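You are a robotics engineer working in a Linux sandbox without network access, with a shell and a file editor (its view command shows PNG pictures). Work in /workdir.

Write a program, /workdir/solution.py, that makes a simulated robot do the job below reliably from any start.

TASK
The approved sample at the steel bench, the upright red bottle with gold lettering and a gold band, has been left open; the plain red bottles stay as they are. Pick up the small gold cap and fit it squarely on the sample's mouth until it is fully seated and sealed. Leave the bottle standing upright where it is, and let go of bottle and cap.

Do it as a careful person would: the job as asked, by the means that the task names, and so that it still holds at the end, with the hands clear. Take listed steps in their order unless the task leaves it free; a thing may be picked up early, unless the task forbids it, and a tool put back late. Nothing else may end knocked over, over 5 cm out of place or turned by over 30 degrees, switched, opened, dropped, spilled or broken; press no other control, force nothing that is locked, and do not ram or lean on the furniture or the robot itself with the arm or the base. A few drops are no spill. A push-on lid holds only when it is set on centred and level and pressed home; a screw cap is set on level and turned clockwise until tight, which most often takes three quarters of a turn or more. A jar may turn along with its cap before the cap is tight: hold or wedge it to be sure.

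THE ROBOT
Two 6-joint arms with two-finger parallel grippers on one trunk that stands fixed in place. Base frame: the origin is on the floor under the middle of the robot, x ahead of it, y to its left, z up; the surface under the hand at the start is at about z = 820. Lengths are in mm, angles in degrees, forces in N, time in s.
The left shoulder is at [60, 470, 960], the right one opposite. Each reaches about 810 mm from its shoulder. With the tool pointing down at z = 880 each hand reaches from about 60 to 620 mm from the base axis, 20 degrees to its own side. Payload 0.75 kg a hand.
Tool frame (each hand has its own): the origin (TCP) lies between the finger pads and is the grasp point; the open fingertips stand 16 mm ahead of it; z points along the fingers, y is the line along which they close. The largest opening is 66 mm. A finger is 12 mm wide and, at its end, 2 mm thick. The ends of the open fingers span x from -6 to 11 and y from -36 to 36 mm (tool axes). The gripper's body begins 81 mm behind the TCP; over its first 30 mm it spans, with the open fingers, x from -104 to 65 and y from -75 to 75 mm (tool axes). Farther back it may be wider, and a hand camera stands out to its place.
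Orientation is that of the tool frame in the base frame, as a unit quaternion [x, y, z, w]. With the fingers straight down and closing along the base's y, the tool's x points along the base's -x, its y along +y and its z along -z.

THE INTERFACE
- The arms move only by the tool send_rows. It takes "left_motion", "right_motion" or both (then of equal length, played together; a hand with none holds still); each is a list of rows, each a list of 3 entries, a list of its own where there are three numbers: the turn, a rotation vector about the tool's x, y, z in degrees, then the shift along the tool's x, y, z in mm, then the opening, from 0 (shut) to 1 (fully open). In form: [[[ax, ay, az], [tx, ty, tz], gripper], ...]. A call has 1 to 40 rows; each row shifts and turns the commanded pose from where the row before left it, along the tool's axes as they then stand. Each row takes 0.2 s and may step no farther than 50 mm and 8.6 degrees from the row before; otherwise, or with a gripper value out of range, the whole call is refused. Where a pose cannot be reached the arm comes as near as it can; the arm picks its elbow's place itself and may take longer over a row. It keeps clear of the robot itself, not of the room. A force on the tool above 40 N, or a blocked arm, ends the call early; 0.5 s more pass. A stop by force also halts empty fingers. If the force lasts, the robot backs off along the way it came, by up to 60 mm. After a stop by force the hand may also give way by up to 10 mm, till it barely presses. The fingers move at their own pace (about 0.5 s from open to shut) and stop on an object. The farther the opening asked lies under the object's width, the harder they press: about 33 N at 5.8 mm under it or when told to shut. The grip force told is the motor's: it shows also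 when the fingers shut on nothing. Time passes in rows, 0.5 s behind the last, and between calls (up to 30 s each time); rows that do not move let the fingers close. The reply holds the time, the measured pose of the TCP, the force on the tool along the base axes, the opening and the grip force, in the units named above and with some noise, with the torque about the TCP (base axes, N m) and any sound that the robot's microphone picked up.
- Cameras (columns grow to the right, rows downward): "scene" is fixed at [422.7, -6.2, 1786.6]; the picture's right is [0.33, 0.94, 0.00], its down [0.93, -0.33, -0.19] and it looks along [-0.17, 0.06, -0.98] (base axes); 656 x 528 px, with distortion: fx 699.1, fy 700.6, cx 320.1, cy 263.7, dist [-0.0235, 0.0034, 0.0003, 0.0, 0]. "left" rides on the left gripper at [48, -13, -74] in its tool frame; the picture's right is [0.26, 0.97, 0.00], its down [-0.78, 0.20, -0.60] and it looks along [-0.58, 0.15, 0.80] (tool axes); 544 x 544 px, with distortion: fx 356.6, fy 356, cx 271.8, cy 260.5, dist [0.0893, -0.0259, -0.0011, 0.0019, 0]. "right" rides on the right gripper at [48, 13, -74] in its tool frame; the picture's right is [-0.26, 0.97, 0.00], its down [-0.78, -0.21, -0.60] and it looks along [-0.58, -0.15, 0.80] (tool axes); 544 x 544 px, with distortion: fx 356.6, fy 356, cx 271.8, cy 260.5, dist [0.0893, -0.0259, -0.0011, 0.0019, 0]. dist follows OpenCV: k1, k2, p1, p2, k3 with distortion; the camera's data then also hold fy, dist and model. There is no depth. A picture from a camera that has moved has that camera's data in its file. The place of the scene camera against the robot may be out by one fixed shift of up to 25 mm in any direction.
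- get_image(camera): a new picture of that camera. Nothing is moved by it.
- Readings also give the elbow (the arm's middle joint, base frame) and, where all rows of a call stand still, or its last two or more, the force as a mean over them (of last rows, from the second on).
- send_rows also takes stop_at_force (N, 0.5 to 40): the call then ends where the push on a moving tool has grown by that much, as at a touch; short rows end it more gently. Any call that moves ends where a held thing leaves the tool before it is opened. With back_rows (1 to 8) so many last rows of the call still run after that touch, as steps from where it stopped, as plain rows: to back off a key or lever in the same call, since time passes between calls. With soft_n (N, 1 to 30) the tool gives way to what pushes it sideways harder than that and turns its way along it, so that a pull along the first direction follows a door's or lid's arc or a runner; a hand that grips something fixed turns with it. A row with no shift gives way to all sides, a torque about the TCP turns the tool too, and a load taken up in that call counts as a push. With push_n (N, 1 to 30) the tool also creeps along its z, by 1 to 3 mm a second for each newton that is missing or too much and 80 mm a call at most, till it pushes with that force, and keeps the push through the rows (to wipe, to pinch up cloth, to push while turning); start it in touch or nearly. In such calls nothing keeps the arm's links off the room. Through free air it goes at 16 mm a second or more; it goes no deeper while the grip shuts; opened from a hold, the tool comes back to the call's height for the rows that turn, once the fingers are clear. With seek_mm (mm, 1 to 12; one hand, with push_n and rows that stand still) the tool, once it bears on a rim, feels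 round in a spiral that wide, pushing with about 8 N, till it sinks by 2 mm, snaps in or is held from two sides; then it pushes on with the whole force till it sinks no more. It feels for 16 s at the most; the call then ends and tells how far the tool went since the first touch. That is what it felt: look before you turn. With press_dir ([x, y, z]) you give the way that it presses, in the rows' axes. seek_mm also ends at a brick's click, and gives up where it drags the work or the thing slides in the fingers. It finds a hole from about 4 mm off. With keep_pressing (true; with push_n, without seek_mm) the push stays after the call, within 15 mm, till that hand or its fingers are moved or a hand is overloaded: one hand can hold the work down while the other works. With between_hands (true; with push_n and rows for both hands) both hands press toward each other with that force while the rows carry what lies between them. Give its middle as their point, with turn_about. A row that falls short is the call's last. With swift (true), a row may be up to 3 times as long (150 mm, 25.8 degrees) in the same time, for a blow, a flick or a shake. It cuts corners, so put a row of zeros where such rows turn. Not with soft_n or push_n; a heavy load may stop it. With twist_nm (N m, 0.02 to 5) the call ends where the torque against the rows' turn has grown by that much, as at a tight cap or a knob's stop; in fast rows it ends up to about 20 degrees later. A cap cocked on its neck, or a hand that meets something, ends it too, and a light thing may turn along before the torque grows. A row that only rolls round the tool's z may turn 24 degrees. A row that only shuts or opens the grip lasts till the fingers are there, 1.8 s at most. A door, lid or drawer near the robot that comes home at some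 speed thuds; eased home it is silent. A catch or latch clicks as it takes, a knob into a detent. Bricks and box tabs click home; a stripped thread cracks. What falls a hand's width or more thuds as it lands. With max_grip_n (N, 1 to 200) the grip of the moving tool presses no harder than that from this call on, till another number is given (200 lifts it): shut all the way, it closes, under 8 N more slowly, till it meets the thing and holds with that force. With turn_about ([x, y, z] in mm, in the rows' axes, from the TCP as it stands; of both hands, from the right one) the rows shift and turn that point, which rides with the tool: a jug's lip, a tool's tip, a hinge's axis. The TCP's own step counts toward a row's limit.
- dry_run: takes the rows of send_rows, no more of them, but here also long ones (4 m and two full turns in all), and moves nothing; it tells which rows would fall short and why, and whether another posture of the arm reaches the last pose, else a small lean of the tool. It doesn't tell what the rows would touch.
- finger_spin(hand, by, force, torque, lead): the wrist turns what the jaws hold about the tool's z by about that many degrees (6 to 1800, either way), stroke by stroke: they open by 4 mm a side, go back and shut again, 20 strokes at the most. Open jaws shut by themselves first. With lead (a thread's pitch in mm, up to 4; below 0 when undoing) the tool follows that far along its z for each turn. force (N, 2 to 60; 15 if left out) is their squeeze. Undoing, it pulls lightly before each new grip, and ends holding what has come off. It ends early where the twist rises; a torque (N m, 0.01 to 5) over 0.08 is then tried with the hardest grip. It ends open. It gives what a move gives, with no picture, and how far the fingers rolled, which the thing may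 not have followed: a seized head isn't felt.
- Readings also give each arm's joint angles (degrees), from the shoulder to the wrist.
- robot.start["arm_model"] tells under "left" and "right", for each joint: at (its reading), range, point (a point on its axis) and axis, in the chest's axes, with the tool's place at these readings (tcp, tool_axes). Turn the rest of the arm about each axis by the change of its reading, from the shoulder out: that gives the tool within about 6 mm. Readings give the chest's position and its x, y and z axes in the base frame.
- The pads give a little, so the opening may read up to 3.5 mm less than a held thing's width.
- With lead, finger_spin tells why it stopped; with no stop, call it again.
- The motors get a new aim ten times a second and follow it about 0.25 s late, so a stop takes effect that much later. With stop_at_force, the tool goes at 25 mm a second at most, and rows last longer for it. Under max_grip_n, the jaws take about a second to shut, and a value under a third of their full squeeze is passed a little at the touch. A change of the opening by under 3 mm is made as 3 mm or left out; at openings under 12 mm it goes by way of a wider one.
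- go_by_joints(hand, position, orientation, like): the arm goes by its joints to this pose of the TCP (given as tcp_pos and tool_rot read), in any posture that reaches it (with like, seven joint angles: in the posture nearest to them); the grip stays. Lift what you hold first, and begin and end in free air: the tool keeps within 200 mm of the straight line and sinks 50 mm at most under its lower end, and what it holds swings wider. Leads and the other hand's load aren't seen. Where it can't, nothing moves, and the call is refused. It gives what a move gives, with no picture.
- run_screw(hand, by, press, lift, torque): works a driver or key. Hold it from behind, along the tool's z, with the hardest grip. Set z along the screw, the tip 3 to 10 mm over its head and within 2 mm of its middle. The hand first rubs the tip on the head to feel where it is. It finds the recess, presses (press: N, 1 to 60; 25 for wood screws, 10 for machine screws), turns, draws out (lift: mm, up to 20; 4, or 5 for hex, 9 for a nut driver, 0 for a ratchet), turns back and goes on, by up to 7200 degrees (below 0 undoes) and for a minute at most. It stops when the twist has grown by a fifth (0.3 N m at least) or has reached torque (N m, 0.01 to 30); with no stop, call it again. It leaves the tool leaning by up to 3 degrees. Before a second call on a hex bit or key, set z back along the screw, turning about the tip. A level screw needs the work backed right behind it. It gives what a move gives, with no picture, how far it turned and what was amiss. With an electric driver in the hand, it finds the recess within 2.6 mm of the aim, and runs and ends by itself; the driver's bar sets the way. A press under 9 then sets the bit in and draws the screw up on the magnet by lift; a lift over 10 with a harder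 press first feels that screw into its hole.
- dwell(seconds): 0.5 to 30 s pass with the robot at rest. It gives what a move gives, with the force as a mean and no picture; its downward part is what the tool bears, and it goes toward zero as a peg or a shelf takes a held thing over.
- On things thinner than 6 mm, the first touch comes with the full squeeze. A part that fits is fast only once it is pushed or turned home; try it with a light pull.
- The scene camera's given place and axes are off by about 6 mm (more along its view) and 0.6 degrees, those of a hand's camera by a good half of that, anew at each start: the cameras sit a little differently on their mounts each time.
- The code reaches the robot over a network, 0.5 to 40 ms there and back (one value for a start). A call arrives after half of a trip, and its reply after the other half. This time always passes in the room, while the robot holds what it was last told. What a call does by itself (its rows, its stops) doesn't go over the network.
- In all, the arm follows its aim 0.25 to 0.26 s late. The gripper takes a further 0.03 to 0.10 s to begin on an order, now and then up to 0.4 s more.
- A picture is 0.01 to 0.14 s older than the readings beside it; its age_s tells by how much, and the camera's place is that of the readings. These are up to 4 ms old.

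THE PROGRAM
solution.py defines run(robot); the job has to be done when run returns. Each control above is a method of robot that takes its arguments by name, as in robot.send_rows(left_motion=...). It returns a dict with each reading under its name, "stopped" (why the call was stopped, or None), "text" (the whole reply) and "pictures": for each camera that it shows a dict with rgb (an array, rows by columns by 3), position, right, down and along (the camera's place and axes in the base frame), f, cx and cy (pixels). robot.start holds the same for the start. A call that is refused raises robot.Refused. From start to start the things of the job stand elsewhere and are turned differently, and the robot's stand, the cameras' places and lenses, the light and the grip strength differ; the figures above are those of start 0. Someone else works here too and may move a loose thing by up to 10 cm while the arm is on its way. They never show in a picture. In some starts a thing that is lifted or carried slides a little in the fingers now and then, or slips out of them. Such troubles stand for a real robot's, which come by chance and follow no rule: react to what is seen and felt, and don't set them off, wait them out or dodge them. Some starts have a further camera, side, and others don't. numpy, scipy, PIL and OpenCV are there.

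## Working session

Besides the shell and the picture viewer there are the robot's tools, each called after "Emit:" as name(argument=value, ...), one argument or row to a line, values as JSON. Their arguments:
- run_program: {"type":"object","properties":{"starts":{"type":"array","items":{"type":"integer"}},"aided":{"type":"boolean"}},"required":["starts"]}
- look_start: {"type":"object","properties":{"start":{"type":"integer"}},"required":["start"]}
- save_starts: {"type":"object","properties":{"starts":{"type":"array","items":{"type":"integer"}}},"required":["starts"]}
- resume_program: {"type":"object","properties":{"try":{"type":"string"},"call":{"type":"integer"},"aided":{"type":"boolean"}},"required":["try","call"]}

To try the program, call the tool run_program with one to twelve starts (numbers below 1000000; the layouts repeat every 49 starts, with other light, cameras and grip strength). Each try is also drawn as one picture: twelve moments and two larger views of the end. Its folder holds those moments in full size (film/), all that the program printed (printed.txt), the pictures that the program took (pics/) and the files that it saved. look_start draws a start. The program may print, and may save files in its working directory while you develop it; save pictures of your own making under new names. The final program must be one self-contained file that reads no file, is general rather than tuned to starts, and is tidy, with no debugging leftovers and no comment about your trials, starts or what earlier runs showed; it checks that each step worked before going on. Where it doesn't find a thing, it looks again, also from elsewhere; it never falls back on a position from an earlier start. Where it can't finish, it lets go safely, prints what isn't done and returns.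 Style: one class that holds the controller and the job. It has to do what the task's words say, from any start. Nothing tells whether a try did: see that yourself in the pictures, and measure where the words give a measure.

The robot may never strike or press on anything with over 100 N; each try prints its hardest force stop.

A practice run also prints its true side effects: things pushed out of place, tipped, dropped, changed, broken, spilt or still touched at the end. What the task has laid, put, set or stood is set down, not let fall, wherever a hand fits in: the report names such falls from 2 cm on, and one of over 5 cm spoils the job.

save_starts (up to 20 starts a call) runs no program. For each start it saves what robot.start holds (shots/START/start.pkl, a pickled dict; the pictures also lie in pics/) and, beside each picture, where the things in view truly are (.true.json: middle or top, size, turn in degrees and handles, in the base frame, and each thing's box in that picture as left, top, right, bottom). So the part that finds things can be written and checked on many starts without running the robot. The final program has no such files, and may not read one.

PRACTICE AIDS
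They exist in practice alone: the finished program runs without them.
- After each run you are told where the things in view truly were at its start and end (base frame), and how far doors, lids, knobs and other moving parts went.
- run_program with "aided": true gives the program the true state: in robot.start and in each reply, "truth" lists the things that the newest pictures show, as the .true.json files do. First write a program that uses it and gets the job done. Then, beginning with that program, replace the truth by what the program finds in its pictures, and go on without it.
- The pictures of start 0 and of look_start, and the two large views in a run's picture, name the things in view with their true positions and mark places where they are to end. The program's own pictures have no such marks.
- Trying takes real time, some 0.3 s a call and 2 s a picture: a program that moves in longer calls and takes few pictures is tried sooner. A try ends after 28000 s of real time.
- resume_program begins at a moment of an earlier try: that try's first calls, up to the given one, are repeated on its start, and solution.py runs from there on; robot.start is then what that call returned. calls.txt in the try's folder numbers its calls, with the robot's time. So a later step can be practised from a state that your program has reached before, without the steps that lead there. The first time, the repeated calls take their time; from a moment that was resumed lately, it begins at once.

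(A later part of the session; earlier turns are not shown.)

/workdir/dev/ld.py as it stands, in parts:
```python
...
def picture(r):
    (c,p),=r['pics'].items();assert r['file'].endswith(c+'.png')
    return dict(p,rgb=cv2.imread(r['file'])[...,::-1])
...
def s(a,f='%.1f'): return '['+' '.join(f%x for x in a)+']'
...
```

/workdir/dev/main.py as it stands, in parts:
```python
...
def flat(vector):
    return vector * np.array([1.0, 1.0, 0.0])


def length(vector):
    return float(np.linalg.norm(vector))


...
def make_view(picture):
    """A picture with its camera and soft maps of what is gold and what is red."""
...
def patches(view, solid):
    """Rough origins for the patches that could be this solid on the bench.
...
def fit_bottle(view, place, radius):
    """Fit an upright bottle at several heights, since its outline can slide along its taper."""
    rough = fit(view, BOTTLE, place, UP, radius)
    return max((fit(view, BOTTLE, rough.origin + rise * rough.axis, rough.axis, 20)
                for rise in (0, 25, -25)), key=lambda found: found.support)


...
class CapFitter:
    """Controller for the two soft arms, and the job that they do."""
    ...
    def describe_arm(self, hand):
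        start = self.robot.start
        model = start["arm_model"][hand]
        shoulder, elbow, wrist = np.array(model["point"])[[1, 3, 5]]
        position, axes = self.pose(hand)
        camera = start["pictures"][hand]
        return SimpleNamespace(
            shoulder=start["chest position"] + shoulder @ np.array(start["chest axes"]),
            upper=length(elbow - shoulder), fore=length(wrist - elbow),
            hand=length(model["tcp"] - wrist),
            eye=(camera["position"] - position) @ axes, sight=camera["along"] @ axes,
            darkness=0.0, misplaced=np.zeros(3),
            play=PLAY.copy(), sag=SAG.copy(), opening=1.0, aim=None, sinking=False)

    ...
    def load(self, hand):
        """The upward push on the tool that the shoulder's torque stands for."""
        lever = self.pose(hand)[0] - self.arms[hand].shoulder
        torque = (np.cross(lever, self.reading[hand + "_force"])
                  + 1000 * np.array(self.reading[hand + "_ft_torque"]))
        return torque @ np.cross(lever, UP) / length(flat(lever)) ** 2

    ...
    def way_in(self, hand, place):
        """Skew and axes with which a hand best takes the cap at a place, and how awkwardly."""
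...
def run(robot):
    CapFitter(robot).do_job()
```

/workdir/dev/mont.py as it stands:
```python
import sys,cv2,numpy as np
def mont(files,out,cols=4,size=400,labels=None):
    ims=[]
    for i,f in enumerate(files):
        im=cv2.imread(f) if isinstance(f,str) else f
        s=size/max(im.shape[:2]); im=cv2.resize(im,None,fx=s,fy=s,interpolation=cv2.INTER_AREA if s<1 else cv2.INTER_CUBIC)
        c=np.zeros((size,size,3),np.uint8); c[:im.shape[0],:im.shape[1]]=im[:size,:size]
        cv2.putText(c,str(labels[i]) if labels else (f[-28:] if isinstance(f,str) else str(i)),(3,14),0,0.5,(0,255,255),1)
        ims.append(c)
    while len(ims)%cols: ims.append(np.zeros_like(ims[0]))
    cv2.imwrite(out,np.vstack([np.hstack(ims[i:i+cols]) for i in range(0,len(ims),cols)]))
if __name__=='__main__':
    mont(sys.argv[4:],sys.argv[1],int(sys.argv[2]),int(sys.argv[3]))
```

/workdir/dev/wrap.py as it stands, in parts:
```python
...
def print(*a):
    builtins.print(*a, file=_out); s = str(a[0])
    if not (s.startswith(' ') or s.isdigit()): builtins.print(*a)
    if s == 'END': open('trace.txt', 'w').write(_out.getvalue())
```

Emit:
run_program(
  starts=[813851,989381,261350,910831,399453,803121,466644,766901,602020,5771,107,130],
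  aided=true,
)

```text
start 813851: the program ran to its end; ended at 81 s after 57 calls; force stops 0; side effects: none; picture: runs/024_start813851/film.png
truly, at the start (base frame, mm): approved sample bottle middle [390.0, -33.0, 942.0], turned -90.0 degrees; bench scale tare button middle [294.0, -88.0, 839.0], slid to -0.0 (shut 0.0, open 2.0); bench scale middle [380.0, -33.0, 829.0], turned -90.0 degrees; gold bottle cap middle [450.0, 167.0, 833.0], turned -90.0 degrees; gold band decal middle [533.0, -205.0, 820.0], its own corners [[517.0, -130.0, 820.0], [523.0, -280.0, 820.0], [549.0, -280.0, 820.0], [543.0, -130.0, 820.0]], 100% lying open
truly, at the end (base frame, mm): approved sample bottle middle [390.0, -33.0, 942.0], turned -90.0 degrees; gold bottle cap middle [390.0, -33.0, 1037.0], turned -107.0 degrees; bench scale tare button middle [294.0, -88.0, 839.0], slid to -0.0 (shut 0.0, open 2.0); bench scale middle [380.0, -33.0, 829.0], turned -90.0 degrees; plain red bottle middle [575.0, 387.0, 924.0], turned -10.0 degrees; gold band decal middle [533.0, -205.0, 820.0], its own corners [[517.0, -130.0, 820.0], [523.0, -280.0, 820.0], [549.0, -280.0, 820.0], [543.0, -130.0, 820.0]], 100% lying open
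truly, parts that move: bench scale tare button slides from 0 (shut) to 2 (open) mm: -0 at the start, -0 to -0 on the way, -0 at the end; conveyor main switch turns from 0 (shut) to 90 (open) degrees: 90 at the start, 90 to 90 on the way, 90 at the end; speed dial turns from 0 (shut) to 180 (open) degrees: 90 at the start, 90 to 90 on the way, 90 at the end; green start key slides from 0 (shut) to 6 (open) mm: -0 at the start, -0 to -0 on the way, -0 at the end; red stop key slides from 0 (shut) to 6 (open) mm: -0 at the start, -0 to -0 on the way, -0 at the end
Done: the cap is seated on the sample.
END t 80.9 calls 58 snapped True dips O presses 0 TRUE rel [  0.    0.  -22.5] tilt 0 0 maxtilt 0 stops 0

start 989381: the program ran to its end; ended at 104 s after 75 calls; force stops 0; side effects: none; picture: runs/024_start989381/film.png
truly, at the start (base frame, mm): approved sample bottle middle [390.0, -21.0, 942.0], turned -90.0 degrees; bench scale tare button middle [294.0, -76.0, 839.0], slid to -0.0 (shut 0.0, open 2.0); bench scale middle [380.0, -21.0, 829.0], turned -90.0 degrees; gold bottle cap middle [450.0, 179.0, 833.0], turned -90.0 degrees; plain red bottle middle [575.0, 399.0, 924.0], turned -10.0 degrees; green rubber squeegee middle [560.0, 289.0, 822.0], turned -102.0 degrees
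truly, at the end (base frame, mm): approved sample bottle middle [390.0, -21.0, 942.0], turned -90.0 degrees; gold bottle cap middle [390.0, -21.0, 1037.0], turned -108.0 degrees; bench scale tare button middle [294.0, -76.0, 839.0], slid to -0.0 (shut 0.0, open 2.0); bench scale middle [380.0, -21.0, 829.0], turned -90.0 degrees; plain red bottle middle [575.0, 399.0, 924.0], turned -10.0 degrees; gold band decal middle [533.0, -255.0, 820.0], its own corners [[517.0, -180.0, 820.0], [523.0, -330.0, 820.0], [549.0, -330.0, 820.0], [543.0, -180.0, 820.0]], 100% lying open
truly, parts that move: bench scale tare button slides from 0 (shut) to 2 (open) mm: -0 at the start, -0 to -0 on the way, -0 at the end; conveyor main switch turns from 0 (shut) to 90 (open) degrees: 90 at the start, 90 to 90 on the way, 90 at the end; speed dial turns from 0 (shut) to 180 (open) degrees: 90 at the start, 90 to 90 on the way, 90 at the end; green start key slides from 0 (shut) to 6 (open) mm: -0 at the start, -0 to -0 on the way, -0 at the end
Done: the cap is seated on the sample.
END t 104.5 calls 76 snapped True dips xO presses 0 TRUE rel [  0.    0.  -22.5] tilt 0 0 maxtilt 0 stops 0

start 261350: the program ran to its end; ended at 123 s after 89 calls; force stops 0; side effects: none; picture: runs/024_start261350/film.png
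truly, at the start (base frame, mm): approved sample bottle middle [340.0, -45.0, 942.0], turned -90.0 degrees; bench scale tare button middle [244.0, -100.0, 839.0], slid to -0.0 (shut 0.0, open 2.0); bench scale middle [330.0, -45.0, 829.0], turned -90.0 degrees; gold bottle cap middle [400.0, 155.0, 833.0], turned -90.0 degrees; gold band decal middle [483.0, -255.0, 820.0], its own corners [[467.0, -181.0, 820.0], [473.0, -331.0, 820.0], [499.0, -330.0, 820.0], [493.0, -180.0, 820.0]], 100% lying open; plain red bottle middle [525.0, 375.0, 924.0], turned -10.0 degrees; green rubber squeegee middle [510.0, 265.0, 822.0], turned -102.0 degrees; steel water bowl middle [585.0, 105.0, 850.0], turned -90.0 degrees; gold band decal middle [526.0, -255.0, 820.0], its own corners [[513.0, -180.0, 820.0], [513.0, -330.0, 820.0], [539.0, -330.0, 820.0], [539.0, -180.0, 820.0]], 100% lying open
truly, at the end (base frame, mm): approved sample bottle middle [340.0, -44.0, 942.0], turned -90.0 degrees; gold bottle cap middle [340.0, -44.0, 1037.0], turned -100.0 degrees; bench scale tare button middle [244.0, -100.0, 839.0], slid to -0.0 (shut 0.0, open 2.0); plain red bottle middle [525.0, 375.0, 924.0], turned -10.0 degrees; bench scale middle [330.0, -45.0, 829.0], turned -90.0 degrees; gold band decal middle [483.0, -255.0, 820.0], its own corners [[467.0, -181.0, 820.0], [473.0, -331.0, 820.0], [499.0, -330.0, 820.0], [493.0, -180.0, 820.0]], 100% lying open; green rubber squeegee middle [510.0, 265.0, 822.0], turned -102.0 degrees; gold band decal middle [526.0, -255.0, 820.0], its own corners [[513.0, -180.0, 820.0], [513.0, -330.0, 820.0], [539.0, -330.0, 820.0], [539.0, -180.0, 820.0]], 100% lying open; film with spare decals middle [528.0, -285.0, 820.0], its own corners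 [[460.0, -165.0, 820.0], [460.0, -405.0, 820.0], [595.0, -405.0, 820.0], [595.0, -165.0, 820.0]], 100% lying open
truly, parts that move: bench scale tare button slides from 0 (shut) to 2 (open) mm: -0 at the start, -0 to -0 on the way, -0 at the end; conveyor main switch turns from 0 (shut) to 90 (open) degrees: 90 at the start, 90 to 90 on the way, 90 at the end; speed dial turns from 0 (shut) to 180 (open) degrees: 90 at the start, 90 to 90 on the way, 90 at the end; green start key slides from 0 (shut) to 6 (open) mm: -0 at the start, -0 to -0 on the way, -0 at the end; red stop key slides from 0 (shut) to 6 (open) mm: -0 at the start, -0 to -0 on the way, -0 at the end
Done: the cap is seated on the sample.
END t 122.6 calls 90 snapped True dips O presses 1 TRUE rel [  0.    0.  -22.5] tilt 0 0 maxtilt 2 stops 0

start 910831: the program ran to its end; ended at 146 s after 102 calls; force stops 0; side effects: none; picture: runs/024_start910831/film.png
truly, at the start (base frame, mm): approved sample bottle middle [440.0, -127.0, 942.0], turned -90.0 degrees; bench scale tare button middle [344.0, -182.0, 839.0], slid to -0.0 (shut 0.0, open 2.0); bench scale middle [430.0, -127.0, 829.0], turned -90.0 degrees; gold band decal middle [583.0, -205.0, 820.0], its own corners [[567.0, -131.0, 820.0], [573.0, -281.0, 820.0], [599.0, -280.0, 820.0], [593.0, -130.0, 820.0]], 100% lying open; plain red bottle middle [625.0, 293.0, 924.0], turned -10.0 degrees
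truly, at the end (base frame, mm): approved sample bottle middle [440.0, -127.0, 942.0], turned -90.0 degrees; gold bottle cap middle [440.0, -127.0, 1037.0], turned -103.0 degrees; bench scale tare button middle [344.0, -182.0, 839.0], slid to -0.0 (shut 0.0, open 2.0); bench scale middle [430.0, -127.0, 829.0], turned -90.0 degrees
truly, parts that move: bench scale tare button slides from 0 (shut) to 2 (open) mm: -0 at the start, -0 to -0 on the way, -0 at the end; conveyor main switch turns from 0 (shut) to 90 (open) degrees: 90 at the start, 90 to 90 on the way, 90 at the end; speed dial turns from 0 (shut) to 180 (open) degrees: 90 at the start, 90 to 90 on the way, 90 at the end; green start key slides from 0 (shut) to 6 (open) mm: -0 at the start, -0 to -0 on the way, -0 at the end; red stop key slides from 0 (shut) to 6 (open) mm: -0 at the start, -0 to -0 on the way, -0 at the end; emergency stop slides from 0 (shut) to 9 (open) mm: 0 at the start, 0 to 0 on the way, 0 at the end
Done: the cap is seated on the sample.
END t 146.1 calls 103 snapped True dips O presses 0 TRUE rel [  0.    0.  -22.5] tilt 0 0 maxtilt 1 stops 0

start 399453: the program ran to its end; ended at 85 s after 59 calls; force stops 0; side effects: none; picture: runs/024_start399453/film.png
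truly, at the start (base frame, mm): approved sample bottle middle [347.0, -150.0, 942.0], turned -90.0 degrees; bench scale tare button middle [251.0, -205.0, 839.0], slid to -0.0 (shut 0.0, open 2.0); bench scale middle [337.0, -150.0, 829.0], turned -90.0 degrees; gold bottle cap middle [407.0, 50.0, 833.0], turned -90.0 degrees; plain red bottle middle [532.0, 270.0, 924.0], turned -10.0 degrees; green rubber squeegee middle [517.0, 160.0, 822.0], turned -102.0 degrees; gold band decal middle [533.0, -255.0, 820.0], its own corners [[517.0, -181.0, 820.0], [523.0, -331.0, 820.0], [549.0, -330.0, 820.0], [543.0, -180.0, 820.0]], 100% lying open; gold band decal middle [576.0, -255.0, 820.0], its own corners [[563.0, -180.0, 820.0], [563.0, -330.0, 820.0], [589.0, -330.0, 820.0], [589.0, -180.0, 820.0]], 100% lying open; steel water bowl middle [592.0, 0.0, 850.0], turned -90.0 degrees; film with spare decals middle [578.0, -285.0, 820.0], its own corners [[510.0, -165.0, 820.0], [510.0, -405.0, 820.0], [645.0, -405.0, 820.0], [645.0, -165.0, 820.0]], 100% lying open
truly, at the end (base frame, mm): approved sample bottle middle [347.0, -150.0, 942.0], turned -90.0 degrees; gold bottle cap middle [347.0, -150.0, 1037.0], turned -58.0 degrees; bench scale tare button middle [251.0, -205.0, 839.0], slid to -0.0 (shut 0.0, open 2.0); bench scale middle [337.0, -150.0, 829.0], turned -90.0 degrees; plain red bottle middle [532.0, 270.0, 924.0], turned -10.0 degrees; gold band decal middle [533.0, -255.0, 820.0], its own corners [[517.0, -181.0, 820.0], [523.0, -331.0, 820.0], [549.0, -330.0, 820.0], [543.0, -180.0, 820.0]], 100% lying open; green rubber squeegee middle [517.0, 160.0, 822.0], turned -102.0 degrees
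truly, parts that move: bench scale tare button slides from 0 (shut) to 2 (open) mm: -0 at the start, -0 to -0 on the way, -0 at the end; conveyor main switch turns from 0 (shut) to 90 (open) degrees: 90 at the start, 90 to 90 on the way, 90 at the end; speed dial turns from 0 (shut) to 180 (open) degrees: 90 at the start, 90 to 90 on the way, 90 at the end
Done: the cap is seated on the sample.
END t 85.4 calls 60 snapped True dips O presses 0 TRUE rel [  0.    0.  -22.5] tilt 0 0 maxtilt 0 stops 0

start 803121: the program ran to its end; ended at 148 s after 100 calls; force stops 0; side effects: none; picture: runs/024_start803121/film.png
truly, at the start (base frame, mm): approved sample bottle middle [440.0, -142.0, 942.0], turned -90.0 degrees; bench scale tare button middle [344.0, -197.0, 839.0], slid to -0.0 (shut 0.0, open 2.0); bench scale middle [430.0, -142.0, 829.0], turned -90.0 degrees; water spray trigger middle [690.0, 585.0, 1000.0], turned to -0.0 degrees (shut 0.0, open 20.0); plain red bottle middle [625.0, 278.0, 924.0], turned -10.0 degrees
truly, at the end (base frame, mm): approved sample bottle middle [440.0, -142.0, 942.0], turned -90.0 degrees; gold bottle cap middle [440.0, -142.0, 1037.0], turned -91.0 degrees; bench scale tare button middle [344.0, -197.0, 839.0], slid to -0.0 (shut 0.0, open 2.0); bench scale middle [430.0, -142.0, 829.0], turned -90.0 degrees
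truly, parts that move: bench scale tare button slides from 0 (shut) to 2 (open) mm: -0 at the start, -0 to -0 on the way, -0 at the end; water spray trigger turns from 0 (shut) to 20 (open) degrees: -0 at the start, -0 to -0 on the way, -0 at the end; conveyor main switch turns from 0 (shut) to 90 (open) degrees: 90 at the start, 90 to 90 on the way, 90 at the end; speed dial turns from 0 (shut) to 180 (open) degrees: 90 at the start, 90 to 90 on the way, 90 at the end; green start key slides from 0 (shut) to 6 (open) mm: -0 at the start, -0 to -0 on the way, -0 at the end; red stop key slides from 0 (shut) to 6 (open) mm: -0 at the start, -0 to -0 on the way, -0 at the end; emergency stop slides from 0 (shut) to 9 (open) mm: 0 at the start, 0 to 0 on the way, 0 at the end
Done: the cap is seated on the sample.
END t 147.6 calls 101 snapped True dips O presses 0 TRUE rel [  0.    0.  -22.5] tilt 0 0 maxtilt 0 stops 0

start 466644: the program ran to its end; ended at 167 s after 118 calls; force stops 0; side effects: none; picture: runs/024_start466644/film.png
truly, at the start (base frame, mm): approved sample bottle middle [440.0, -70.0, 942.0], turned -90.0 degrees; bench scale tare button middle [344.0, -125.0, 839.0], slid to -0.0 (shut 0.0, open 2.0); bench scale middle [430.0, -70.0, 829.0], turned -90.0 degrees; gold bottle cap middle [500.0, 130.0, 833.0], turned -90.0 degrees
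truly, at the end (base frame, mm): approved sample bottle middle [440.0, -70.0, 942.0], turned -90.0 degrees; gold bottle cap middle [440.0, -70.0, 1037.0], turned -110.0 degrees; bench scale tare button middle [344.0, -125.0, 839.0], slid to -0.0 (shut 0.0, open 2.0); bench scale middle [430.0, -70.0, 829.0], turned -90.0 degrees
truly, parts that move: bench scale tare button slides from 0 (shut) to 2 (open) mm: -0 at the start, -0 to -0 on the way, -0 at the end; conveyor main switch turns from 0 (shut) to 90 (open) degrees: 90 at the start, 90 to 90 on the way, 90 at the end; speed dial turns from 0 (shut) to 180 (open) degrees: 90 at the start, 90 to 90 on the way, 90 at the end; green start key slides from 0 (shut) to 6 (open) mm: -0 at the start, -0 to -0 on the way, -0 at the end; red stop key slides from 0 (shut) to 6 (open) mm: -0 at the start, -0 to -0 on the way, -0 at the end; emergency stop slides from 0 (shut) to 9 (open) mm: 0 at the start, 0 to 0 on the way, 0 at the end
Done: the cap is seated on the sample.
END t 166.8 calls 119 snapped True dips O presses 1 TRUE rel [  0.    0.  -22.5] tilt 0 0 maxtilt 0 stops 0

start 766901: the program ran to its end; ended at 88 s after 62 calls; force stops 0; side effects: none; picture: runs/024_start766901/film.png
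truly, at the start (base frame, mm): approved sample bottle middle [390.0, -78.0, 942.0], turned -90.0 degrees; bench scale tare button middle [294.0, -133.0, 839.0], slid to -0.0 (shut 0.0, open 2.0); bench scale middle [380.0, -78.0, 829.0], turned -90.0 degrees; gold bottle cap middle [450.0, 122.0, 833.0], turned -90.0 degrees
truly, at the end (base frame, mm): approved sample bottle middle [390.0, -78.0, 942.0], turned -90.0 degrees; gold bottle cap middle [390.0, -78.0, 1037.0], turned -109.0 degrees; bench scale tare button middle [294.0, -133.0, 839.0], slid to -0.0 (shut 0.0, open 2.0); bench scale middle [380.0, -78.0, 829.0], turned -90.0 degrees; plain red bottle middle [575.0, 342.0, 924.0], turned -10.0 degrees; gold band decal middle [533.0, -305.0, 820.0], its own corners [[517.0, -231.0, 820.0], [523.0, -381.0, 820.0], [549.0, -380.0, 820.0], [543.0, -230.0, 820.0]], 100% lying open
truly, parts that move: bench scale tare button slides from 0 (shut) to 2 (open) mm: -0 at the start, -0 to -0 on the way, -0 at the end; conveyor main switch turns from 0 (shut) to 90 (open) degrees: 90 at the start, 90 to 90 on the way, 90 at the end; speed dial turns from 0 (shut) to 180 (open) degrees: 90 at the start, 90 to 90 on the way, 90 at the end; green start key slides from 0 (shut) to 6 (open) mm: -0 at the start, -0 to -0 on the way, -0 at the end; red stop key slides from 0 (shut) to 6 (open) mm: -0 at the start, -0 to -0 on the way, -0 at the end
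Not done: the cap is on the sample, but not seen to sit squarely.
END t 88.4 calls 63 snapped True dips O presses 0 TRUE rel [  0.    0.  -22.5] tilt 0 0 maxtilt 0 stops 0

start 602020: the program ran to its end; ended at 79 s after 58 calls; force stops 0; side effects: none; picture: runs/024_start602020/film.png
truly, at the start (base frame, mm): approved sample bottle middle [340.0, 4.0, 942.0], turned -90.0 degrees; gold bottle cap middle [400.0, 204.0, 833.0], turned -90.0 degrees; bench scale middle [330.0, 4.0, 829.0], turned -90.0 degrees; bench scale tare button middle [244.0, -51.0, 839.0], slid to -0.0 (shut 0.0, open 2.0); plain red bottle middle [525.0, 424.0, 924.0], turned -10.0 degrees; green rubber squeegee middle [510.0, 314.0, 822.0], turned -102.0 degrees; gold name decal middle [526.0, -372.0, 820.0], its own corners [[476.0, -357.0, 820.0], [478.0, -393.0, 820.0], [576.0, -387.0, 820.0], [574.0, -351.0, 820.0]], 100% lying open; steel water bowl middle [585.0, 154.0, 850.0], turned -90.0 degrees; square gold decal middle [441.0, -724.0, 829.0], its own corners [[431.0, -704.0, 833.0], [421.0, -734.0, 827.0], [452.0, -743.0, 826.0], [461.0, -713.0, 831.0]], 100% lying open; gold band decal middle [483.0, -255.0, 820.0], its own corners [[467.0, -180.0, 820.0], [473.0, -330.0, 820.0], [499.0, -330.0, 820.0], [493.0, -180.0, 820.0]], 100% lying open; film with spare decals middle [528.0, -285.0, 820.0], its own corners [[461.0, -165.0, 820.0], [460.0, -405.0, 820.0], [595.0, -405.0, 820.0], [596.0, -165.0, 820.0]], 100% lying open
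truly, at the end (base frame, mm): approved sample bottle middle [340.0, 4.0, 942.0], turned -90.0 degrees; gold bottle cap middle [340.0, 4.0, 1037.0], turned -111.0 degrees; bench scale tare button middle [244.0, -51.0, 839.0], slid to -0.0 (shut 0.0, open 2.0); gold band decal middle [483.0, -255.0, 820.0], its own corners [[467.0, -180.0, 820.0], [473.0, -330.0, 820.0], [499.0, -330.0, 820.0], [493.0, -180.0, 820.0]], 100% lying open; plain red bottle middle [525.0, 424.0, 924.0], turned -10.0 degrees; bench scale middle [330.0, 4.0, 829.0], turned -90.0 degrees; green rubber squeegee middle [510.0, 314.0, 822.0], turned -102.0 degrees; gold band decal middle [526.0, -255.0, 820.0], its own corners [[513.0, -180.0, 820.0], [513.0, -330.0, 820.0], [539.0, -330.0, 820.0], [539.0, -180.0, 820.0]], 100% lying open; film with spare decals middle [528.0, -285.0, 820.0], its own corners [[461.0, -165.0, 820.0], [460.0, -405.0, 820.0], [595.0, -405.0, 820.0], [596.0, -165.0, 820.0]], 100% lying open
truly, parts that move: bench scale tare button slides from 0 (shut) to 2 (open) mm: -0 at the start, -0 to -0 on the way, -0 at the end; conveyor main switch turns from 0 (shut) to 90 (open) degrees: 90 at the start, 90 to 90 on the way, 90 at the end; speed dial turns from 0 (shut) to 180 (open) degrees: 90 at the start, 90 to 90 on the way, 90 at the end
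Done: the cap is seated on the sample.
END t 78.9 calls 59 snapped True dips O presses 0 TRUE rel [  0.    0.  -22.5] tilt 0 0 maxtilt 0 stops 0

start 5771: the program ran to its end; ended at 132 s after 94 calls; force stops 0; side effects: none; picture: runs/024_start5771/film.png
truly, at the start (base frame, mm): approved sample bottle middle [390.0, -64.0, 942.0], turned -90.0 degrees; bench scale tare button middle [294.0, -119.0, 839.0], slid to -0.0 (shut 0.0, open 2.0); bench scale middle [380.0, -64.0, 829.0], turned -90.0 degrees; gold bottle cap middle [450.0, 136.0, 833.0], turned -90.0 degrees; gold band decal middle [533.0, -255.0, 820.0], its own corners [[517.0, -181.0, 820.0], [523.0, -331.0, 820.0], [549.0, -330.0, 820.0], [543.0, -180.0, 820.0]], 100% lying open
truly, at the end (base frame, mm): approved sample bottle middle [391.0, -64.0, 942.0], turned -90.0 degrees; gold bottle cap middle [391.0, -64.0, 1037.0], turned -110.0 degrees; bench scale tare button middle [294.0, -119.0, 839.0], slid to -0.0 (shut 0.0, open 2.0); bench scale middle [380.0, -64.0, 829.0], turned -90.0 degrees; plain red bottle middle [575.0, 356.0, 924.0], turned -10.0 degrees; gold band decal middle [533.0, -255.0, 820.0], its own corners [[517.0, -181.0, 820.0], [523.0, -331.0, 820.0], [549.0, -330.0, 820.0], [543.0, -180.0, 820.0]], 100% lying open
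truly, parts that move: bench scale tare button slides from 0 (shut) to 2 (open) mm: -0 at the start, -0 to -0 on the way, -0 at the end; conveyor main switch turns from 0 (shut) to 90 (open) degrees: 90 at the start, 90 to 90 on the way, 90 at the end; speed dial turns from 0 (shut) to 180 (open) degrees: 90 at the start, 90 to 90 on the way, 90 at the end; green start key slides from 0 (shut) to 6 (open) mm: -0 at the start, -0 to -0 on the way, -0 at the end; red stop key slides from 0 (shut) to 6 (open) mm: -0 at the start, -0 to -0 on the way, -0 at the end
Done: the cap is seated on the sample.
END t 131.6 calls 95 snapped True dips O presses 1 TRUE rel [  0.    0.  -22.5] tilt 0 0 maxtilt 0 stops 0

start 107: the program ran to its end; ended at 130 s after 93 calls; force stops 0; side effects: none; picture: runs/024_start107/film.png
truly, at the start (base frame, mm): approved sample bottle middle [440.0, -74.0, 942.0], turned -90.0 degrees; bench scale tare button middle [344.0, -129.0, 839.0], slid to -0.0 (shut 0.0, open 2.0); bench scale middle [430.0, -74.0, 829.0], turned -90.0 degrees; gold bottle cap middle [500.0, 126.0, 833.0], turned -90.0 degrees
truly, at the end (base frame, mm): approved sample bottle middle [440.0, -74.0, 942.0], turned -90.0 degrees; gold bottle cap middle [440.0, -74.0, 1037.0], turned -106.0 degrees; bench scale tare button middle [344.0, -129.0, 839.0], slid to -0.0 (shut 0.0, open 2.0); bench scale middle [430.0, -74.0, 829.0], turned -90.0 degrees
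truly, parts that move: bench scale tare button slides from 0 (shut) to 2 (open) mm: -0 at the start, -0 to -0 on the way, -0 at the end; conveyor main switch turns from 0 (shut) to 90 (open) degrees: 90 at the start, 90 to 90 on the way, 90 at the end; speed dial turns from 0 (shut) to 180 (open) degrees: 90 at the start, 90 to 90 on the way, 90 at the end; green start key slides from 0 (shut) to 6 (open) mm: -0 at the start, -0 to -0 on the way, -0 at the end; red stop key slides from 0 (shut) to 6 (open) mm: -0 at the start, -0 to -0 on the way, -0 at the end
Done: the cap is seated on the sample.
END t 130.3 calls 94 snapped True dips O presses 0 TRUE rel [  0.    0.  -22.5] tilt 0 0 maxtilt 0 stops 0

start 130: the program ran to its end; ended at 133 s after 97 calls; force stops 0; side effects: none; picture: runs/024_start130/film.png
truly, at the start (base frame, mm): approved sample bottle middle [407.0, -150.0, 942.0], turned -90.0 degrees; bench scale tare button middle [311.0, -205.0, 839.0], slid to -0.0 (shut 0.0, open 2.0); bench scale middle [397.0, -150.0, 829.0], turned -90.0 degrees; gold bottle cap middle [467.0, 50.0, 833.0], turned -90.0 degrees; plain red bottle middle [592.0, 270.0, 924.0], turned -10.0 degrees; gold band decal middle [583.0, -255.0, 820.0], its own corners [[567.0, -180.0, 820.0], [573.0, -330.0, 820.0], [599.0, -330.0, 820.0], [593.0, -180.0, 820.0]], 100% lying open
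truly, at the end (base frame, mm): approved sample bottle middle [407.0, -150.0, 942.0], turned -90.0 degrees; gold bottle cap middle [407.0, -150.0, 1037.0], turned -107.0 degrees; bench scale tare button middle [311.0, -205.0, 839.0], slid to -0.0 (shut 0.0, open 2.0); bench scale middle [397.0, -150.0, 829.0], turned -90.0 degrees; plain red bottle middle [592.0, 270.0, 924.0], turned -10.0 degrees
truly, parts that move: bench scale tare button slides from 0 (shut) to 2 (open) mm: -0 at the start, -0 to -0 on the way, -0 at the end; conveyor main switch turns from 0 (shut) to 90 (open) degrees: 90 at the start, 90 to 90 on the way, 90 at the end; speed dial turns from 0 (shut) to 180 (open) degrees: 90 at the start, 90 to 90 on the way, 90 at the end; green start key slides from 0 (shut) to 6 (open) mm: -0 at the start, -0 to -0 on the way, -0 at the end; red stop key slides from 0 (shut) to 6 (open) mm: -0 at the start, -0 to -0 on the way, -0 at the end; emergency stop slides from 0 (shut) to 9 (open) mm: 0 at the start, 0 to 0 on the way, 0 at the end
Done: the cap is seated on the sample.
END t 132.7 calls 98 snapped True dips O presses 0 TRUE rel [  0.    0.  -22.5] tilt 0 0 maxtilt 0 stops 0
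```

```bash
cd /workdir; python dev/ld.py runs/024_start766901 52 64 | cut -c1-220; python dev/show.py runs/024_start766901 62
```

```text
52 l bear_down<set_on [381.8 -87.5 1047.7] F[6 -10 23] L22 w35 lag[0.1 2.2 1.2 -0.3 1.2 -0.0] T[0.0 0.0 -22.5] 0 0 heard: snap
53 l let_go<set_on [381.6 -87.8 1047.1] F[4 -7 2] L1 w35 lag[0.1 -1.2 -0.6 -0.1 -0.1 -0.4] T[0.0 0.0 -22.5] 0 0
54 l set_opening<let_go [381.9 -87.7 1047.1] F[4 -6 2] L1 w66 lag[0.1 -1.3 -0.5 -0.1 -0.1 -0.4] T[0.0 0.0 -22.5] 0 0
55 l move<lift [381.5 -89.2 1076.0] F[0 1 -10] L-10 w66 lag[0.1 -2.6 -1.2 0.1 0.0 -0.0] T[0.0 0.0 -22.5] 0 0
56 l move<rise [361.9 -54.5 1108.5] F[12 -20 4] L-2 w66 lag[-0.1 -2.6 0.1 -0.0 -0.2 -0.0] T[0.0 0.0 -22.5] 0 0
57 l move<travel [228.9 265.9 1145.9] F[7 -8 5] L-1 w66 lag[0.5 -1.0 -0.2 0.2 0.1 -0.5] T[0.0 0.0 -22.5] 0 0
58 r move<travel [231.6 -264.4 1140.1] F[0 2 -10] L-9 w66 lag[-0.2 -0.7 -1.3 0.1 0.4 -0.2] T[0.0 0.0 -22.5] 0 0
60 r move<travel [187.7 -155.1 1097.6] F[2 0 7] L6 w66 lag[0.0 0.0 0.0 -0.1 -0.3 0.2] T[0.0 0.0 -22.5] 0 0
   61 r red [271.5 -11.1 1087.6] ax[0.8 -0.2] 0.10  
   61 r red [307.7 25.9 1085.8] ax[0.5 -1.7] 0.11  
   61 r red [284.2 -30.3 1123.3] ax[1.5 1.3] 0.13  
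   61 r red [274.3 -7.9 1087.2] ax[1.6 0.8] 0.09  
   61 r red [395.6 -91.6 1036.0] ax[-1.2 0.8] 0.77  
   61 r red [395.4 -91.6 1036.1] ax[-1.2 0.8] 0.77  
   61 r red [395.2 -91.6 1036.7] ax[-1.2 0.9] 0.77  
   61 r red [395.7 -91.6 1035.9] ax[-1.2 0.8] 0.77  
   61 r gold [396.2 -91.9 1013.4] ax[-1.2 0.8] 0.00  
   61 r gold [396.2 -91.9 1013.4] ax[-1.2 0.8] 0.00  
   capped True square False lettering 0.188
62 r move<travel [233.5 -260.7 1141.6] F[-1 1 -10] L-9 w66 lag[-0.3 -1.5 -0.5 -0.0 0.0 0.0] T[0.0 0.0 -22.5] 0 0Traceback (most recent call last):
  File "/workdir/dev/show.py", line 23, in <module>
    ims=[draw(view(L,n),[(f['solid'],f['out']) for f in F if f['n']==n]) for n in ns]
              ~~~~^^^^^
  File "/workdir/dev/show.py", line 12, in view
    r=L[n];p=picture(r);c,=r['pics'];J.n=0
             ~~~~~~~^^^
  File "/workdir/dev/ld.py", line 16, in picture
    (c,p),=r['pics'].items();assert r['file'].endswith(c+'.png')
    ^^^^^^
ValueError: not enough values to unpack (expected 1, got 0)
```

View /workdir/dev/m1.png

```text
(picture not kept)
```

```bash
cd /workdir; python dev/show.py runs/024_start766901 59 61; python dev/ld.py runs/024_start766901 0 14 | cut -c1-200
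```

```text
1 l Jsend_by_joints<move [232.8 264.4 1145.0] F[7 -10 11] L2 w66 lag[0.2 -1.5 0.4 0.3 -0.4 -0.5] T[60.0 200.0 -226.5] 0 0
2 r Jsend_by_joints<move [231.5 -264.2 1145.3] F[6 10 11] L2 w66 lag[-0.4 -1.4 0.3 -0.3 -0.4 0.5] T[60.0 200.0 -226.5] 0 0
4 r move<travel [187.1 -157.5 1097.2] F[1 1 8] L6 w66 lag[0.1 0.4 -0.2 -0.3 -0.2 0.3] T[60.0 200.0 -226.5] 0 0
   5 r red [275.4 -8.9 1086.0] ax[1.7 0.6] 0.09  
   5 r red [276.6 -3.7 1085.8] ax[-0.2 2.3] 0.10  
   5 r red [285.7 -33.2 1123.1] ax[3.0 1.0] 0.14  
   5 r red [281.9 -4.0 1075.1] ax[2.8 -0.0] 0.10  
   5 r red [395.2 -92.4 1036.8] ax[-1.0 0.8] 0.77  
   5 r red [395.1 -92.5 1036.7] ax[-1.1 0.8] 0.76  
   5 r red [394.9 -92.6 1036.7] ax[-1.2 0.8] 0.77  
   5 r red [395.4 -92.4 1036.5] ax[-1.0 0.8] 0.76  
   5 r gold [395.3 -92.9 1014.2] ax[-1.2 0.8] 0.00  
   5 r gold [395.3 -92.9 1014.2] ax[-1.2 0.8] 0.00  
   capped False square False lettering 0.188
8 r move<travel [233.8 -264.4 1142.5] F[-1 2 -10] L-9 w66 lag[-0.2 -1.2 -0.7 -0.2 0.1 0.1] T[60.0 200.0 -226.5] 0 0
9 l move<travel [334.1 194.9 1109.5] F[-9 8 -7] L-3 w66 lag[0.1 -0.5 -0.3 -0.3 -0.6 -0.0] T[60.0 200.0 -226.5] 0 0
10 l move<travel [333.5 196.9 902.9] F[4 -1 8] L8 w66 lag[-0.2 -0.1 0.2 0.1 -0.2 0.1] T[60.0 200.0 -226.5] 0 0
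   11 l gold [444.9 107.5 826.2] ax[-3.5 -1.2] 0.88  
   11 l gold [444.0 106.8 841.4] ax[-0.2 -2.3] 0.27  
   11 l gold [457.3 82.9 828.9] ax[54.6 13.6] 0.54  
   11 l gold [420.5 107.5 848.5] ax[44.5 35.9] 0.65  
   11 l gold [432.7 100.8 842.5] ax[23.4 51.8] 0.64  
   11 l gold [466.2 76.3 824.7] ax[5.6 55.2] 0.50  
   11 l gold [459.0 92.6 837.9] ax[-38.5 39.8] 0.64  
   11 l gold [461.7 94.7 837.7] ax[-44.5 32.6] 0.64  
12 l Jsend_by_joints<move [404.7 145.8 884.4] F[2 -4 8] L7 w66 lag[0.1 -0.0 0.3 0.1 -0.7 -0.2] T[60.0 200.0 -226.5] 0 0
   13 l gold [436.3 104.4 824.6] ax[-3.2 -1.2] 0.81  
   13 l gold [437.8 101.0 849.8] ax[-1.6 -1.9] 0.09  
   13 l gold [438.2 86.1 832.5] ax[56.3 10.2] 0.37  
   13 l gold [419.7 98.9 837.4] ax[49.9 28.2] 0.50  
   13 l gold [430.2 94.0 835.7] ax[23.4 51.8] 0.48  
   13 l gold [448.1 79.0 830.4] ax[9.7 55.4] 0.38  
   13 l gold [449.7 87.2 835.2] ax[-35.6 43.6] 0.39  
   13 l gold [453.5 91.4 834.3] ax[-45.3 33.8] 0.39  
```

View /workdir/dev/m1.png

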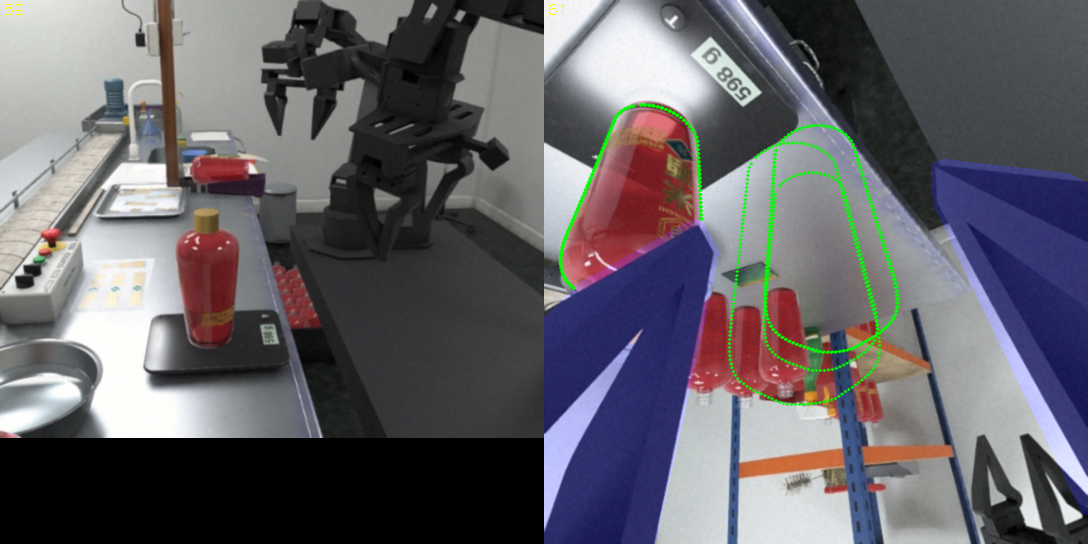

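```bash
cd /workdir; cat dev/ld.py; cat dev/pt.py; ls runs | wc -l; ls shots | wc -l
```

```text
import sys,pickle,glob,cv2,os
sys.path.insert(0,os.path.dirname(__file__))
import numpy as np
np.set_printoptions(precision=1,suppress=True,linewidth=220)
def load(run):
    L,F=pickle.load(open(run+'/log.pkl','rb'))[:2]
    files=sorted(f for f in glob.glob(run+'/pics/*.png') if not os.path.basename(f).startswith('000_'))
    P=[r for r in L if r['tag']=='pic']
    for r,f in zip(P,files): r['file']=f
    last=None
    for r in L:
        if 'left_tcp_pos' in r: last=r
        r['reading']=last
    return L,F
def picture(r):
    (c,p),=r['pics'].items();assert r['file'].endswith(c+'.png')
    return dict(p,rgb=cv2.imread(r['file'])[...,::-1])
def rel(r):
    if not(r['cap'] and r['bot']): return np.zeros(3)
    return np.array(r['cap']['centre'])-r['bot']['centre']-[0,0,117.5]
def load_(r,h):
    l=np.array(r[h+'_tcp_pos'])-[60,470 if h=='left' else -470,960]
    return (np.cross(l,r[h+'_force'])+1000*np.array(r[h+'_ft_torque']))@np.cross(l,[0,0,1])/(l[:2]@l[:2])
def s(a,f='%.1f'): return '['+' '.join(f%x for x in a)+']'
if __name__=='__main__':
    L,F=load(sys.argv[1]);a=int(sys.argv[2]) if len(sys.argv)>2 else 1;b=int(sys.argv[3]) if len(sys.argv)>3 else None
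    for r in L[a:b]:
        tr='T'+s(rel(r))+' %s %s'%(r['cap']['tilt'],r['bot']['tilt']) if r['cap'] and r['bot'] else ''
        if 'hand' in r:
            h=r['hand'];ex=[l for l in r['text'].split('\n') if not l.startswith(('t:','left','right','chest'))]
            print(r['n'],h[0],'<'.join(r['tag'].split('<')[:2]),s(r[h+'_tcp_pos']),'F'+s(r[h+'_force'],'%.0f'),'L%.0f'%load_(r,h),'w%.0f'%r[h+'_gripper_width'],'lag'+s(r['aim']-r['q']),tr,*[e[:150] for e in ex])
        for f in F:
            if f['n']==r['n']: print('  ',r['n'],f['cam'][0],f['solid'],s(f['out']['origin']),'ax'+s(np.degrees(f['out']['axis'][:2])),'%.2f'%f['out']['support'],f['out'].get('fallen') or '',f['out'].get('heading') or '')
        if 'note' in r: print('  ',r['note'])
        if 'gap' in r: print('  CMP',s(r['gap']),s(np.degrees(r['axis'][:2])),tr)
from show import *
def pats(view):
    solid=M.CAP
    mask = (view.gold > 0.5).astype(np.uint8)
    mask = cv2.morphologyEx(mask, cv2.MORPH_OPEN, np.ones((5, 5), np.uint8))
    _, lab, stats, centres = cv2.connectedComponentsWithStats(mask)
    D={11:cv2.dilate(view.red,M.disc(15)),15:cv2.dilate(view.red,M.disc(21))}
    lg=np.log(view.rgb+8)
    for i,((left, top, width, height, area), centre) in enumerate(zip(stats[1:], centres[1:])):
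        seen = cv2.undistortPoints(centre.reshape(1, 1, 2), view.lens, view.dist)
        ray = view.axes @ np.r_[seen.ravel(), 1]
        if ray[2] < -0.1:
            depth = (820 + 13.5 - view.origin[2]) / ray[2]
            size = area * (depth / view.lens[0, 0]) ** 2 / M.length(ray)
            if depth > 0 and solid.areas[0] < size < solid.areas[1]:
                m=lab==i+1
                yield view.origin + depth * ray,size,view.red[top:top + height, left:left + width].mean(),D[11][m].mean(),D[15][m].mean(),np.median((lg[...,0]-lg[...,1])[m]),np.median((lg[...,1]-lg[...,2])[m])
G={'cap':[],'estop':[],'other':[]}
for run in sorted(sum([glob.glob('runs/'+a) for a in sys.argv[1:]],[])):
    L,F=load(run)
    for r in L[:130]:
        if r['tag']!='pic': continue
        p=picture(r)
        if p['position'][2]<1190: continue
        v=M.make_view(p)
        for P,*x in pats(v):
            d=np.linalg.norm((P-r['bot']['centre'])[:2])
            k='cap' if np.linalg.norm(P-r['cap']['centre'])<60 else 'estop' if 620<P[0]<900 and -500<P[1]<-150 else 'other'
            if k!='other' or d<400: G[k].append([*P[:2],d,*x])
for k,A in G.items():
    A=np.array(A);print(k,len(A))
    if len(A):
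        for q in (0,50,100): print('  ',s(np.percentile(A,q,axis=0),'%.2f'))
print(np.array(G["estop"]).round(2).tolist())
120
40
```

```bash
cd /workdir; cat > dev/bp.py <<'EOF'
from show import *
from multiprocessing import Pool
def job(run):
    try: L,F=load(run)
    except Exception: return ''
    if not L[0].get('bot') or 'arm_model' not in L[0]: return ''
    r=next((r for r in L if r['tag']=='pic' and 'scene' in r['pics']),None)
    if r is None: return ''
    J=M.CapFitter.__new__(M.CapFitter);J.reading=L[0];J.robot=M.SimpleNamespace(start=dict(L[0],pictures=L[0]['pics']));J.arms={h:J.describe_arm(h) for h in M.HANDS}
    v=M.make_view(picture(r));true=np.array(r['bot']['centre'])+[0,0,104];J.mouth=true
    P=sorted(filter(J.within_reach,M.patches(v,M.BOTTLE)),key=lambda p:M.length(M.flat(p)))
    cap=true+[60,200,-226]
    out=[]
    for p in P:
        f=M.fit_bottle(v,p,40)
        out.append('%s d%.0f s%.2f e%.0f'%(s((p-true)[:2],'%.0f'),M.length(p-true),f.support,M.length(f.origin-true)))
    J.plain_bottles=[];a=[J.way_in(h,cap) for h in M.HANDS]
    J.plain_bottles=[p for p in P if M.length(p-true)>60];b=[J.way_in(h,cap) for h in M.HANDS]
    ch=' '.join('%s room %.0f>%.0f'%(h,x.room,y.room) for h,x,y in zip(M.HANDS,a,b) if abs(x.cost-y.cost)>1)
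    return '%s z%.0f %s %s'%(run[5:],v.origin[2],' | '.join(out),ch)
if __name__=='__main__':
    with Pool(4) as p:
        for l in p.map(job,sorted(sum([glob.glob('runs/'+a) for a in sys.argv[1:]],[]))):
            if l: print(l)
EOF
python dev/bp.py '01[5-9]*' '02[14]*'
```

```text
multiprocessing.pool.RemoteTraceback: 
"""
Traceback (most recent call last):
  File "/workdir/dev/bp.py", line 9, in job
    J=M.CapFitter.__new__(M.CapFitter);J.reading=L[0];J.robot=M.SimpleNamespace(start=dict(L[0],pictures=L[0]['pics']));J.arms={h:J.describe_arm(h) for h in M.HANDS}
                                                                                                                                  ~~~~~~~~~~~~~~^^^
  File "/workdir/dev/main.py", line 476, in describe_arm
    camera = start["pictures"][hand]
             ~~~~~~~~~~~~~~~~~^^^^^^
KeyError: 'left'
"""

The above exception was the direct cause of the following exception:

Traceback (most recent call last):
  File "/workdir/dev/bp.py", line 23, in <module>
    for l in p.map(job,sorted(sum([glob.glob('runs/'+a) for a in sys.argv[1:]],[]))):
             ~~~~~^^^^^^^^^^^^^^^^^^^^^^^^^^^^^^^^^^^^^^^^^^^^^^^^^^^^^^^^^^^^^^^^^^
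KeyError: 'left'
```

```bash
cd /workdir; sed -i "s/or 'arm_model' not in L\[0\]/or 'arm_model' not in L[0] or 'left' not in L[0]['pics']/" dev/bp.py; python dev/bp.py '01[5-9]*' '02[14]*'
```

```text
015_start13 z2132 [-24 11] d28 s0.93 e22 | [166 440] d471 s0.87 e470 | [284 402] d492 s0.73 e528 
015_start2 z1777 [5 9] d13 s0.92 e15 
015_start5 z1842 [21 2] d23 s0.94 e28 | [182 406] d445 s0.90 e496 
015_start9 z1772 [-4 -7] d12 s0.91 e21 | [164 394] d427 s0.85 e490 
016_start16 z1789 [-14 15] d22 s0.92 e19 | [157 418] d447 s0.91 e482 
016_start17 z1789 [14 2] d17 s0.94 e22 
016_start18 z1796 [3 5] d10 s0.94 e18 | [167 409] d442 s0.81 e477 
016_start19 z1789 [-1 -7] d10 s0.92 e6 | [171 410] d444 s0.77 e459 
016_start20 z1222 [-31 82] d88 s0.82 e22 | [182 413] d451 s0.86 e456 right room -32>-43
016_start21 z1817 [16 4] d19 s0.92 e19 
016_start22 z1796 [12 -11] d18 s0.94 e22 | [184 396] d437 s0.79 e474 | [276 341] d439 s0.73 e464 
016_start23 z2139 [20 -22] d31 s0.94 e26 | [210 411] d461 s0.93 e452 | [327 371] d495 s0.79 e528 
016_start24 z2138 [-3 -13] d16 s0.94 e15 | [187 413] d454 s0.87 e460 | [304 373] d481 s0.65 e514 
016_start31 z1843 [7 -9] d14 s0.93 e8 | [178 406] d443 s0.90 e464 
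016_start32 z2165 [2 2] d9 s0.92 e7 | [193 434] d475 s0.89 e478 
016_start5 z1842 [21 2] d23 s0.94 e28 | [182 406] d445 s0.88 e484 
017_start20 z1222 [-31 82] d88 s0.82 e22 | [182 413] d451 s0.86 e456 right room -32>-43
017_start27 z1803 [17 6] d19 s0.94 e23 
017_start28 z1948 [8 -8] d14 s0.92 e16 | [197 412] d457 s0.88 e453 
017_start29 z1249 [-21 -9] d24 s0.78 e16 | [0 -685] d685 s0.23 e661 
017_start30 z2302 [-7 12] d16 s0.94 e46 | [181 443] d478 s0.91 e467 
017_start33 z1792 [-23 -3] d25 s0.93 e21 | [148 395] d422 s0.68 e438 | [263 311] d408 s0.76 e432 
017_start34 z1790 [7 -0] d10 s0.93 e8 
017_start35 z1780 [-17 14] d23 s0.93 e23 
017_start36 z1945 [-3 -7] d11 s0.94 e23 | [183 421] d459 s0.88 e447 | [281 355] d453 s0.68 e429 
017_start38 z1799 [1 -11] d14 s0.94 e9 | [166 393] d427 s0.69 e440 
017_start39 z1360 [-26 -4] d27 s0.89 e20 
017_start81 z1257 [-1 13] d15 s0.87 e11 
019_start49 z1777 [-0 -10] d13 s0.92 e30 | [171 387] d423 s0.87 e485 
019_start50 z1785 [-2 -4] d9 s0.93 e9 | [164 391] d424 s0.86 e499 
019_start51 z1334 [2 -13] d16 s0.84 e14 | [-8 -682] d683 s0.27 e676 
019_start52 z1798 [-4 1] d9 s0.93 e18 | [164 398] d431 s0.90 e485 | [284 318] d427 s0.86 e444 
019_start53 z1376 [-20 7] d23 s0.88 e19 
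019_start54 z1856 [-8 -4] d12 s0.94 e18 | [183 424] d462 s0.81 e462 | [298 345] d456 s0.75 e448 
019_start55 z1915 [-7 26] d28 s0.94 e26 | [176 429] d464 s0.84 e481 | [295 355] d461 s0.74 e478 
019_start56 z1935 [7 3] d11 s0.93 e26 | [180 408] d446 s0.84 e464 | [287 313] d424 s0.82 e460 
019_start57 z2136 [-7 -0] d10 s0.93 e12 | [185 435] d473 s0.83 e473 | [304 396] d499 s0.74 e539 
019_start58 z1788 [13 3] d16 s0.94 e17 | [187 400] d442 s0.80 e518 
019_start59 z1790 [-12 24] d28 s0.91 e25 
019_start60 z2185 [-2 -7] d10 s0.94 e10 | [191 426] d467 s0.87 e469 
021_start268053 z2139 [-15 -5] d18 s0.94 e18 | [173 429] d462 s0.88 e458 | [289 389] d485 s0.77 e514 
021_start30614 z1346 [-22 -19] d30 s0.80 e16 | [-34 -691] d692 s0.24 e671 
021_start376151 z1310 [-31 -31] d45 s0.87 e23 | [-55 -690] d692 s0.21 e685 
021_start488440 z1793 [3 1] d9 s0.94 e28 | [284 316] d425 s0.84 e470 
021_start555987 z2143 [4 1] d9 s0.94 e7 | [196 427] d470 s0.88 e459 | [312 385] d496 s0.76 e471 
021_start683904 z1778 [0 5] d10 s0.95 e14 | [172 418] d452 s0.88 e476 
021_start724185 z1306 [-58 6] d59 s0.90 e24 
021_start776039 z1798 [-3 -1] d9 s0.94 e7 | [180 408] d446 s0.83 e456 
021_start881368 z1822 [-16 -10] d20 s0.93 e27 | [170 416] d449 s0.79 e461 | [288 328] d437 s0.69 e435 
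021_start882588 z1783 [-7 6] d12 s0.90 e10 | [282 312] d421 s0.76 e444 
021_start967327 z1782 [-9 2] d12 s0.91 e10 | [161 398] d430 s0.79 e461 
021_start988430 z1774 [-8 -10] d15 s0.94 e22 
024_start107 z1778 [-6 12] d15 s0.94 e19 | [163 393] d426 s0.78 e499 
024_start130 z1209 [-38 -13] d41 s0.87 e30 
024_start261350 z1781 [-8 -5] d12 s0.92 e28 
024_start399453 z2119 [-1 -4] d9 s0.92 e10 | [194 433] d474 s0.88 e471 | [314 394] d504 s0.75 e536 
024_start466644 z1405 [-7 -21] d24 s0.90 e19 | [157 395] d425 s0.84 e443 
024_start5771 z1779 [4 12] d15 s0.92 e14 
024_start602020 z1917 [-4 -20] d22 s0.93 e21 | [187 406] d447 s0.85 e455 | [301 335] d450 s0.73 e446 
024_start766901 z1310 [-126 42] d133 s0.17 e105 | [3 -33] d34 s0.87 e34 | [-54 -698] d700 s0.20 e655 right room -8>-28
024_start803121 z2193 [13 -10] d18 s0.94 e13 | [196 416] d460 s0.87 e471 
024_start813851 z1795 [22 -5] d24 s0.95 e34 | [187 405] d447 s0.90 e523 
024_start910831 z1824 [-3 -4] d9 s0.94 e15 | [173 406] d442 s0.71 e442 
024_start989381 z1774 [4 6] d11 s0.92 e10 
```

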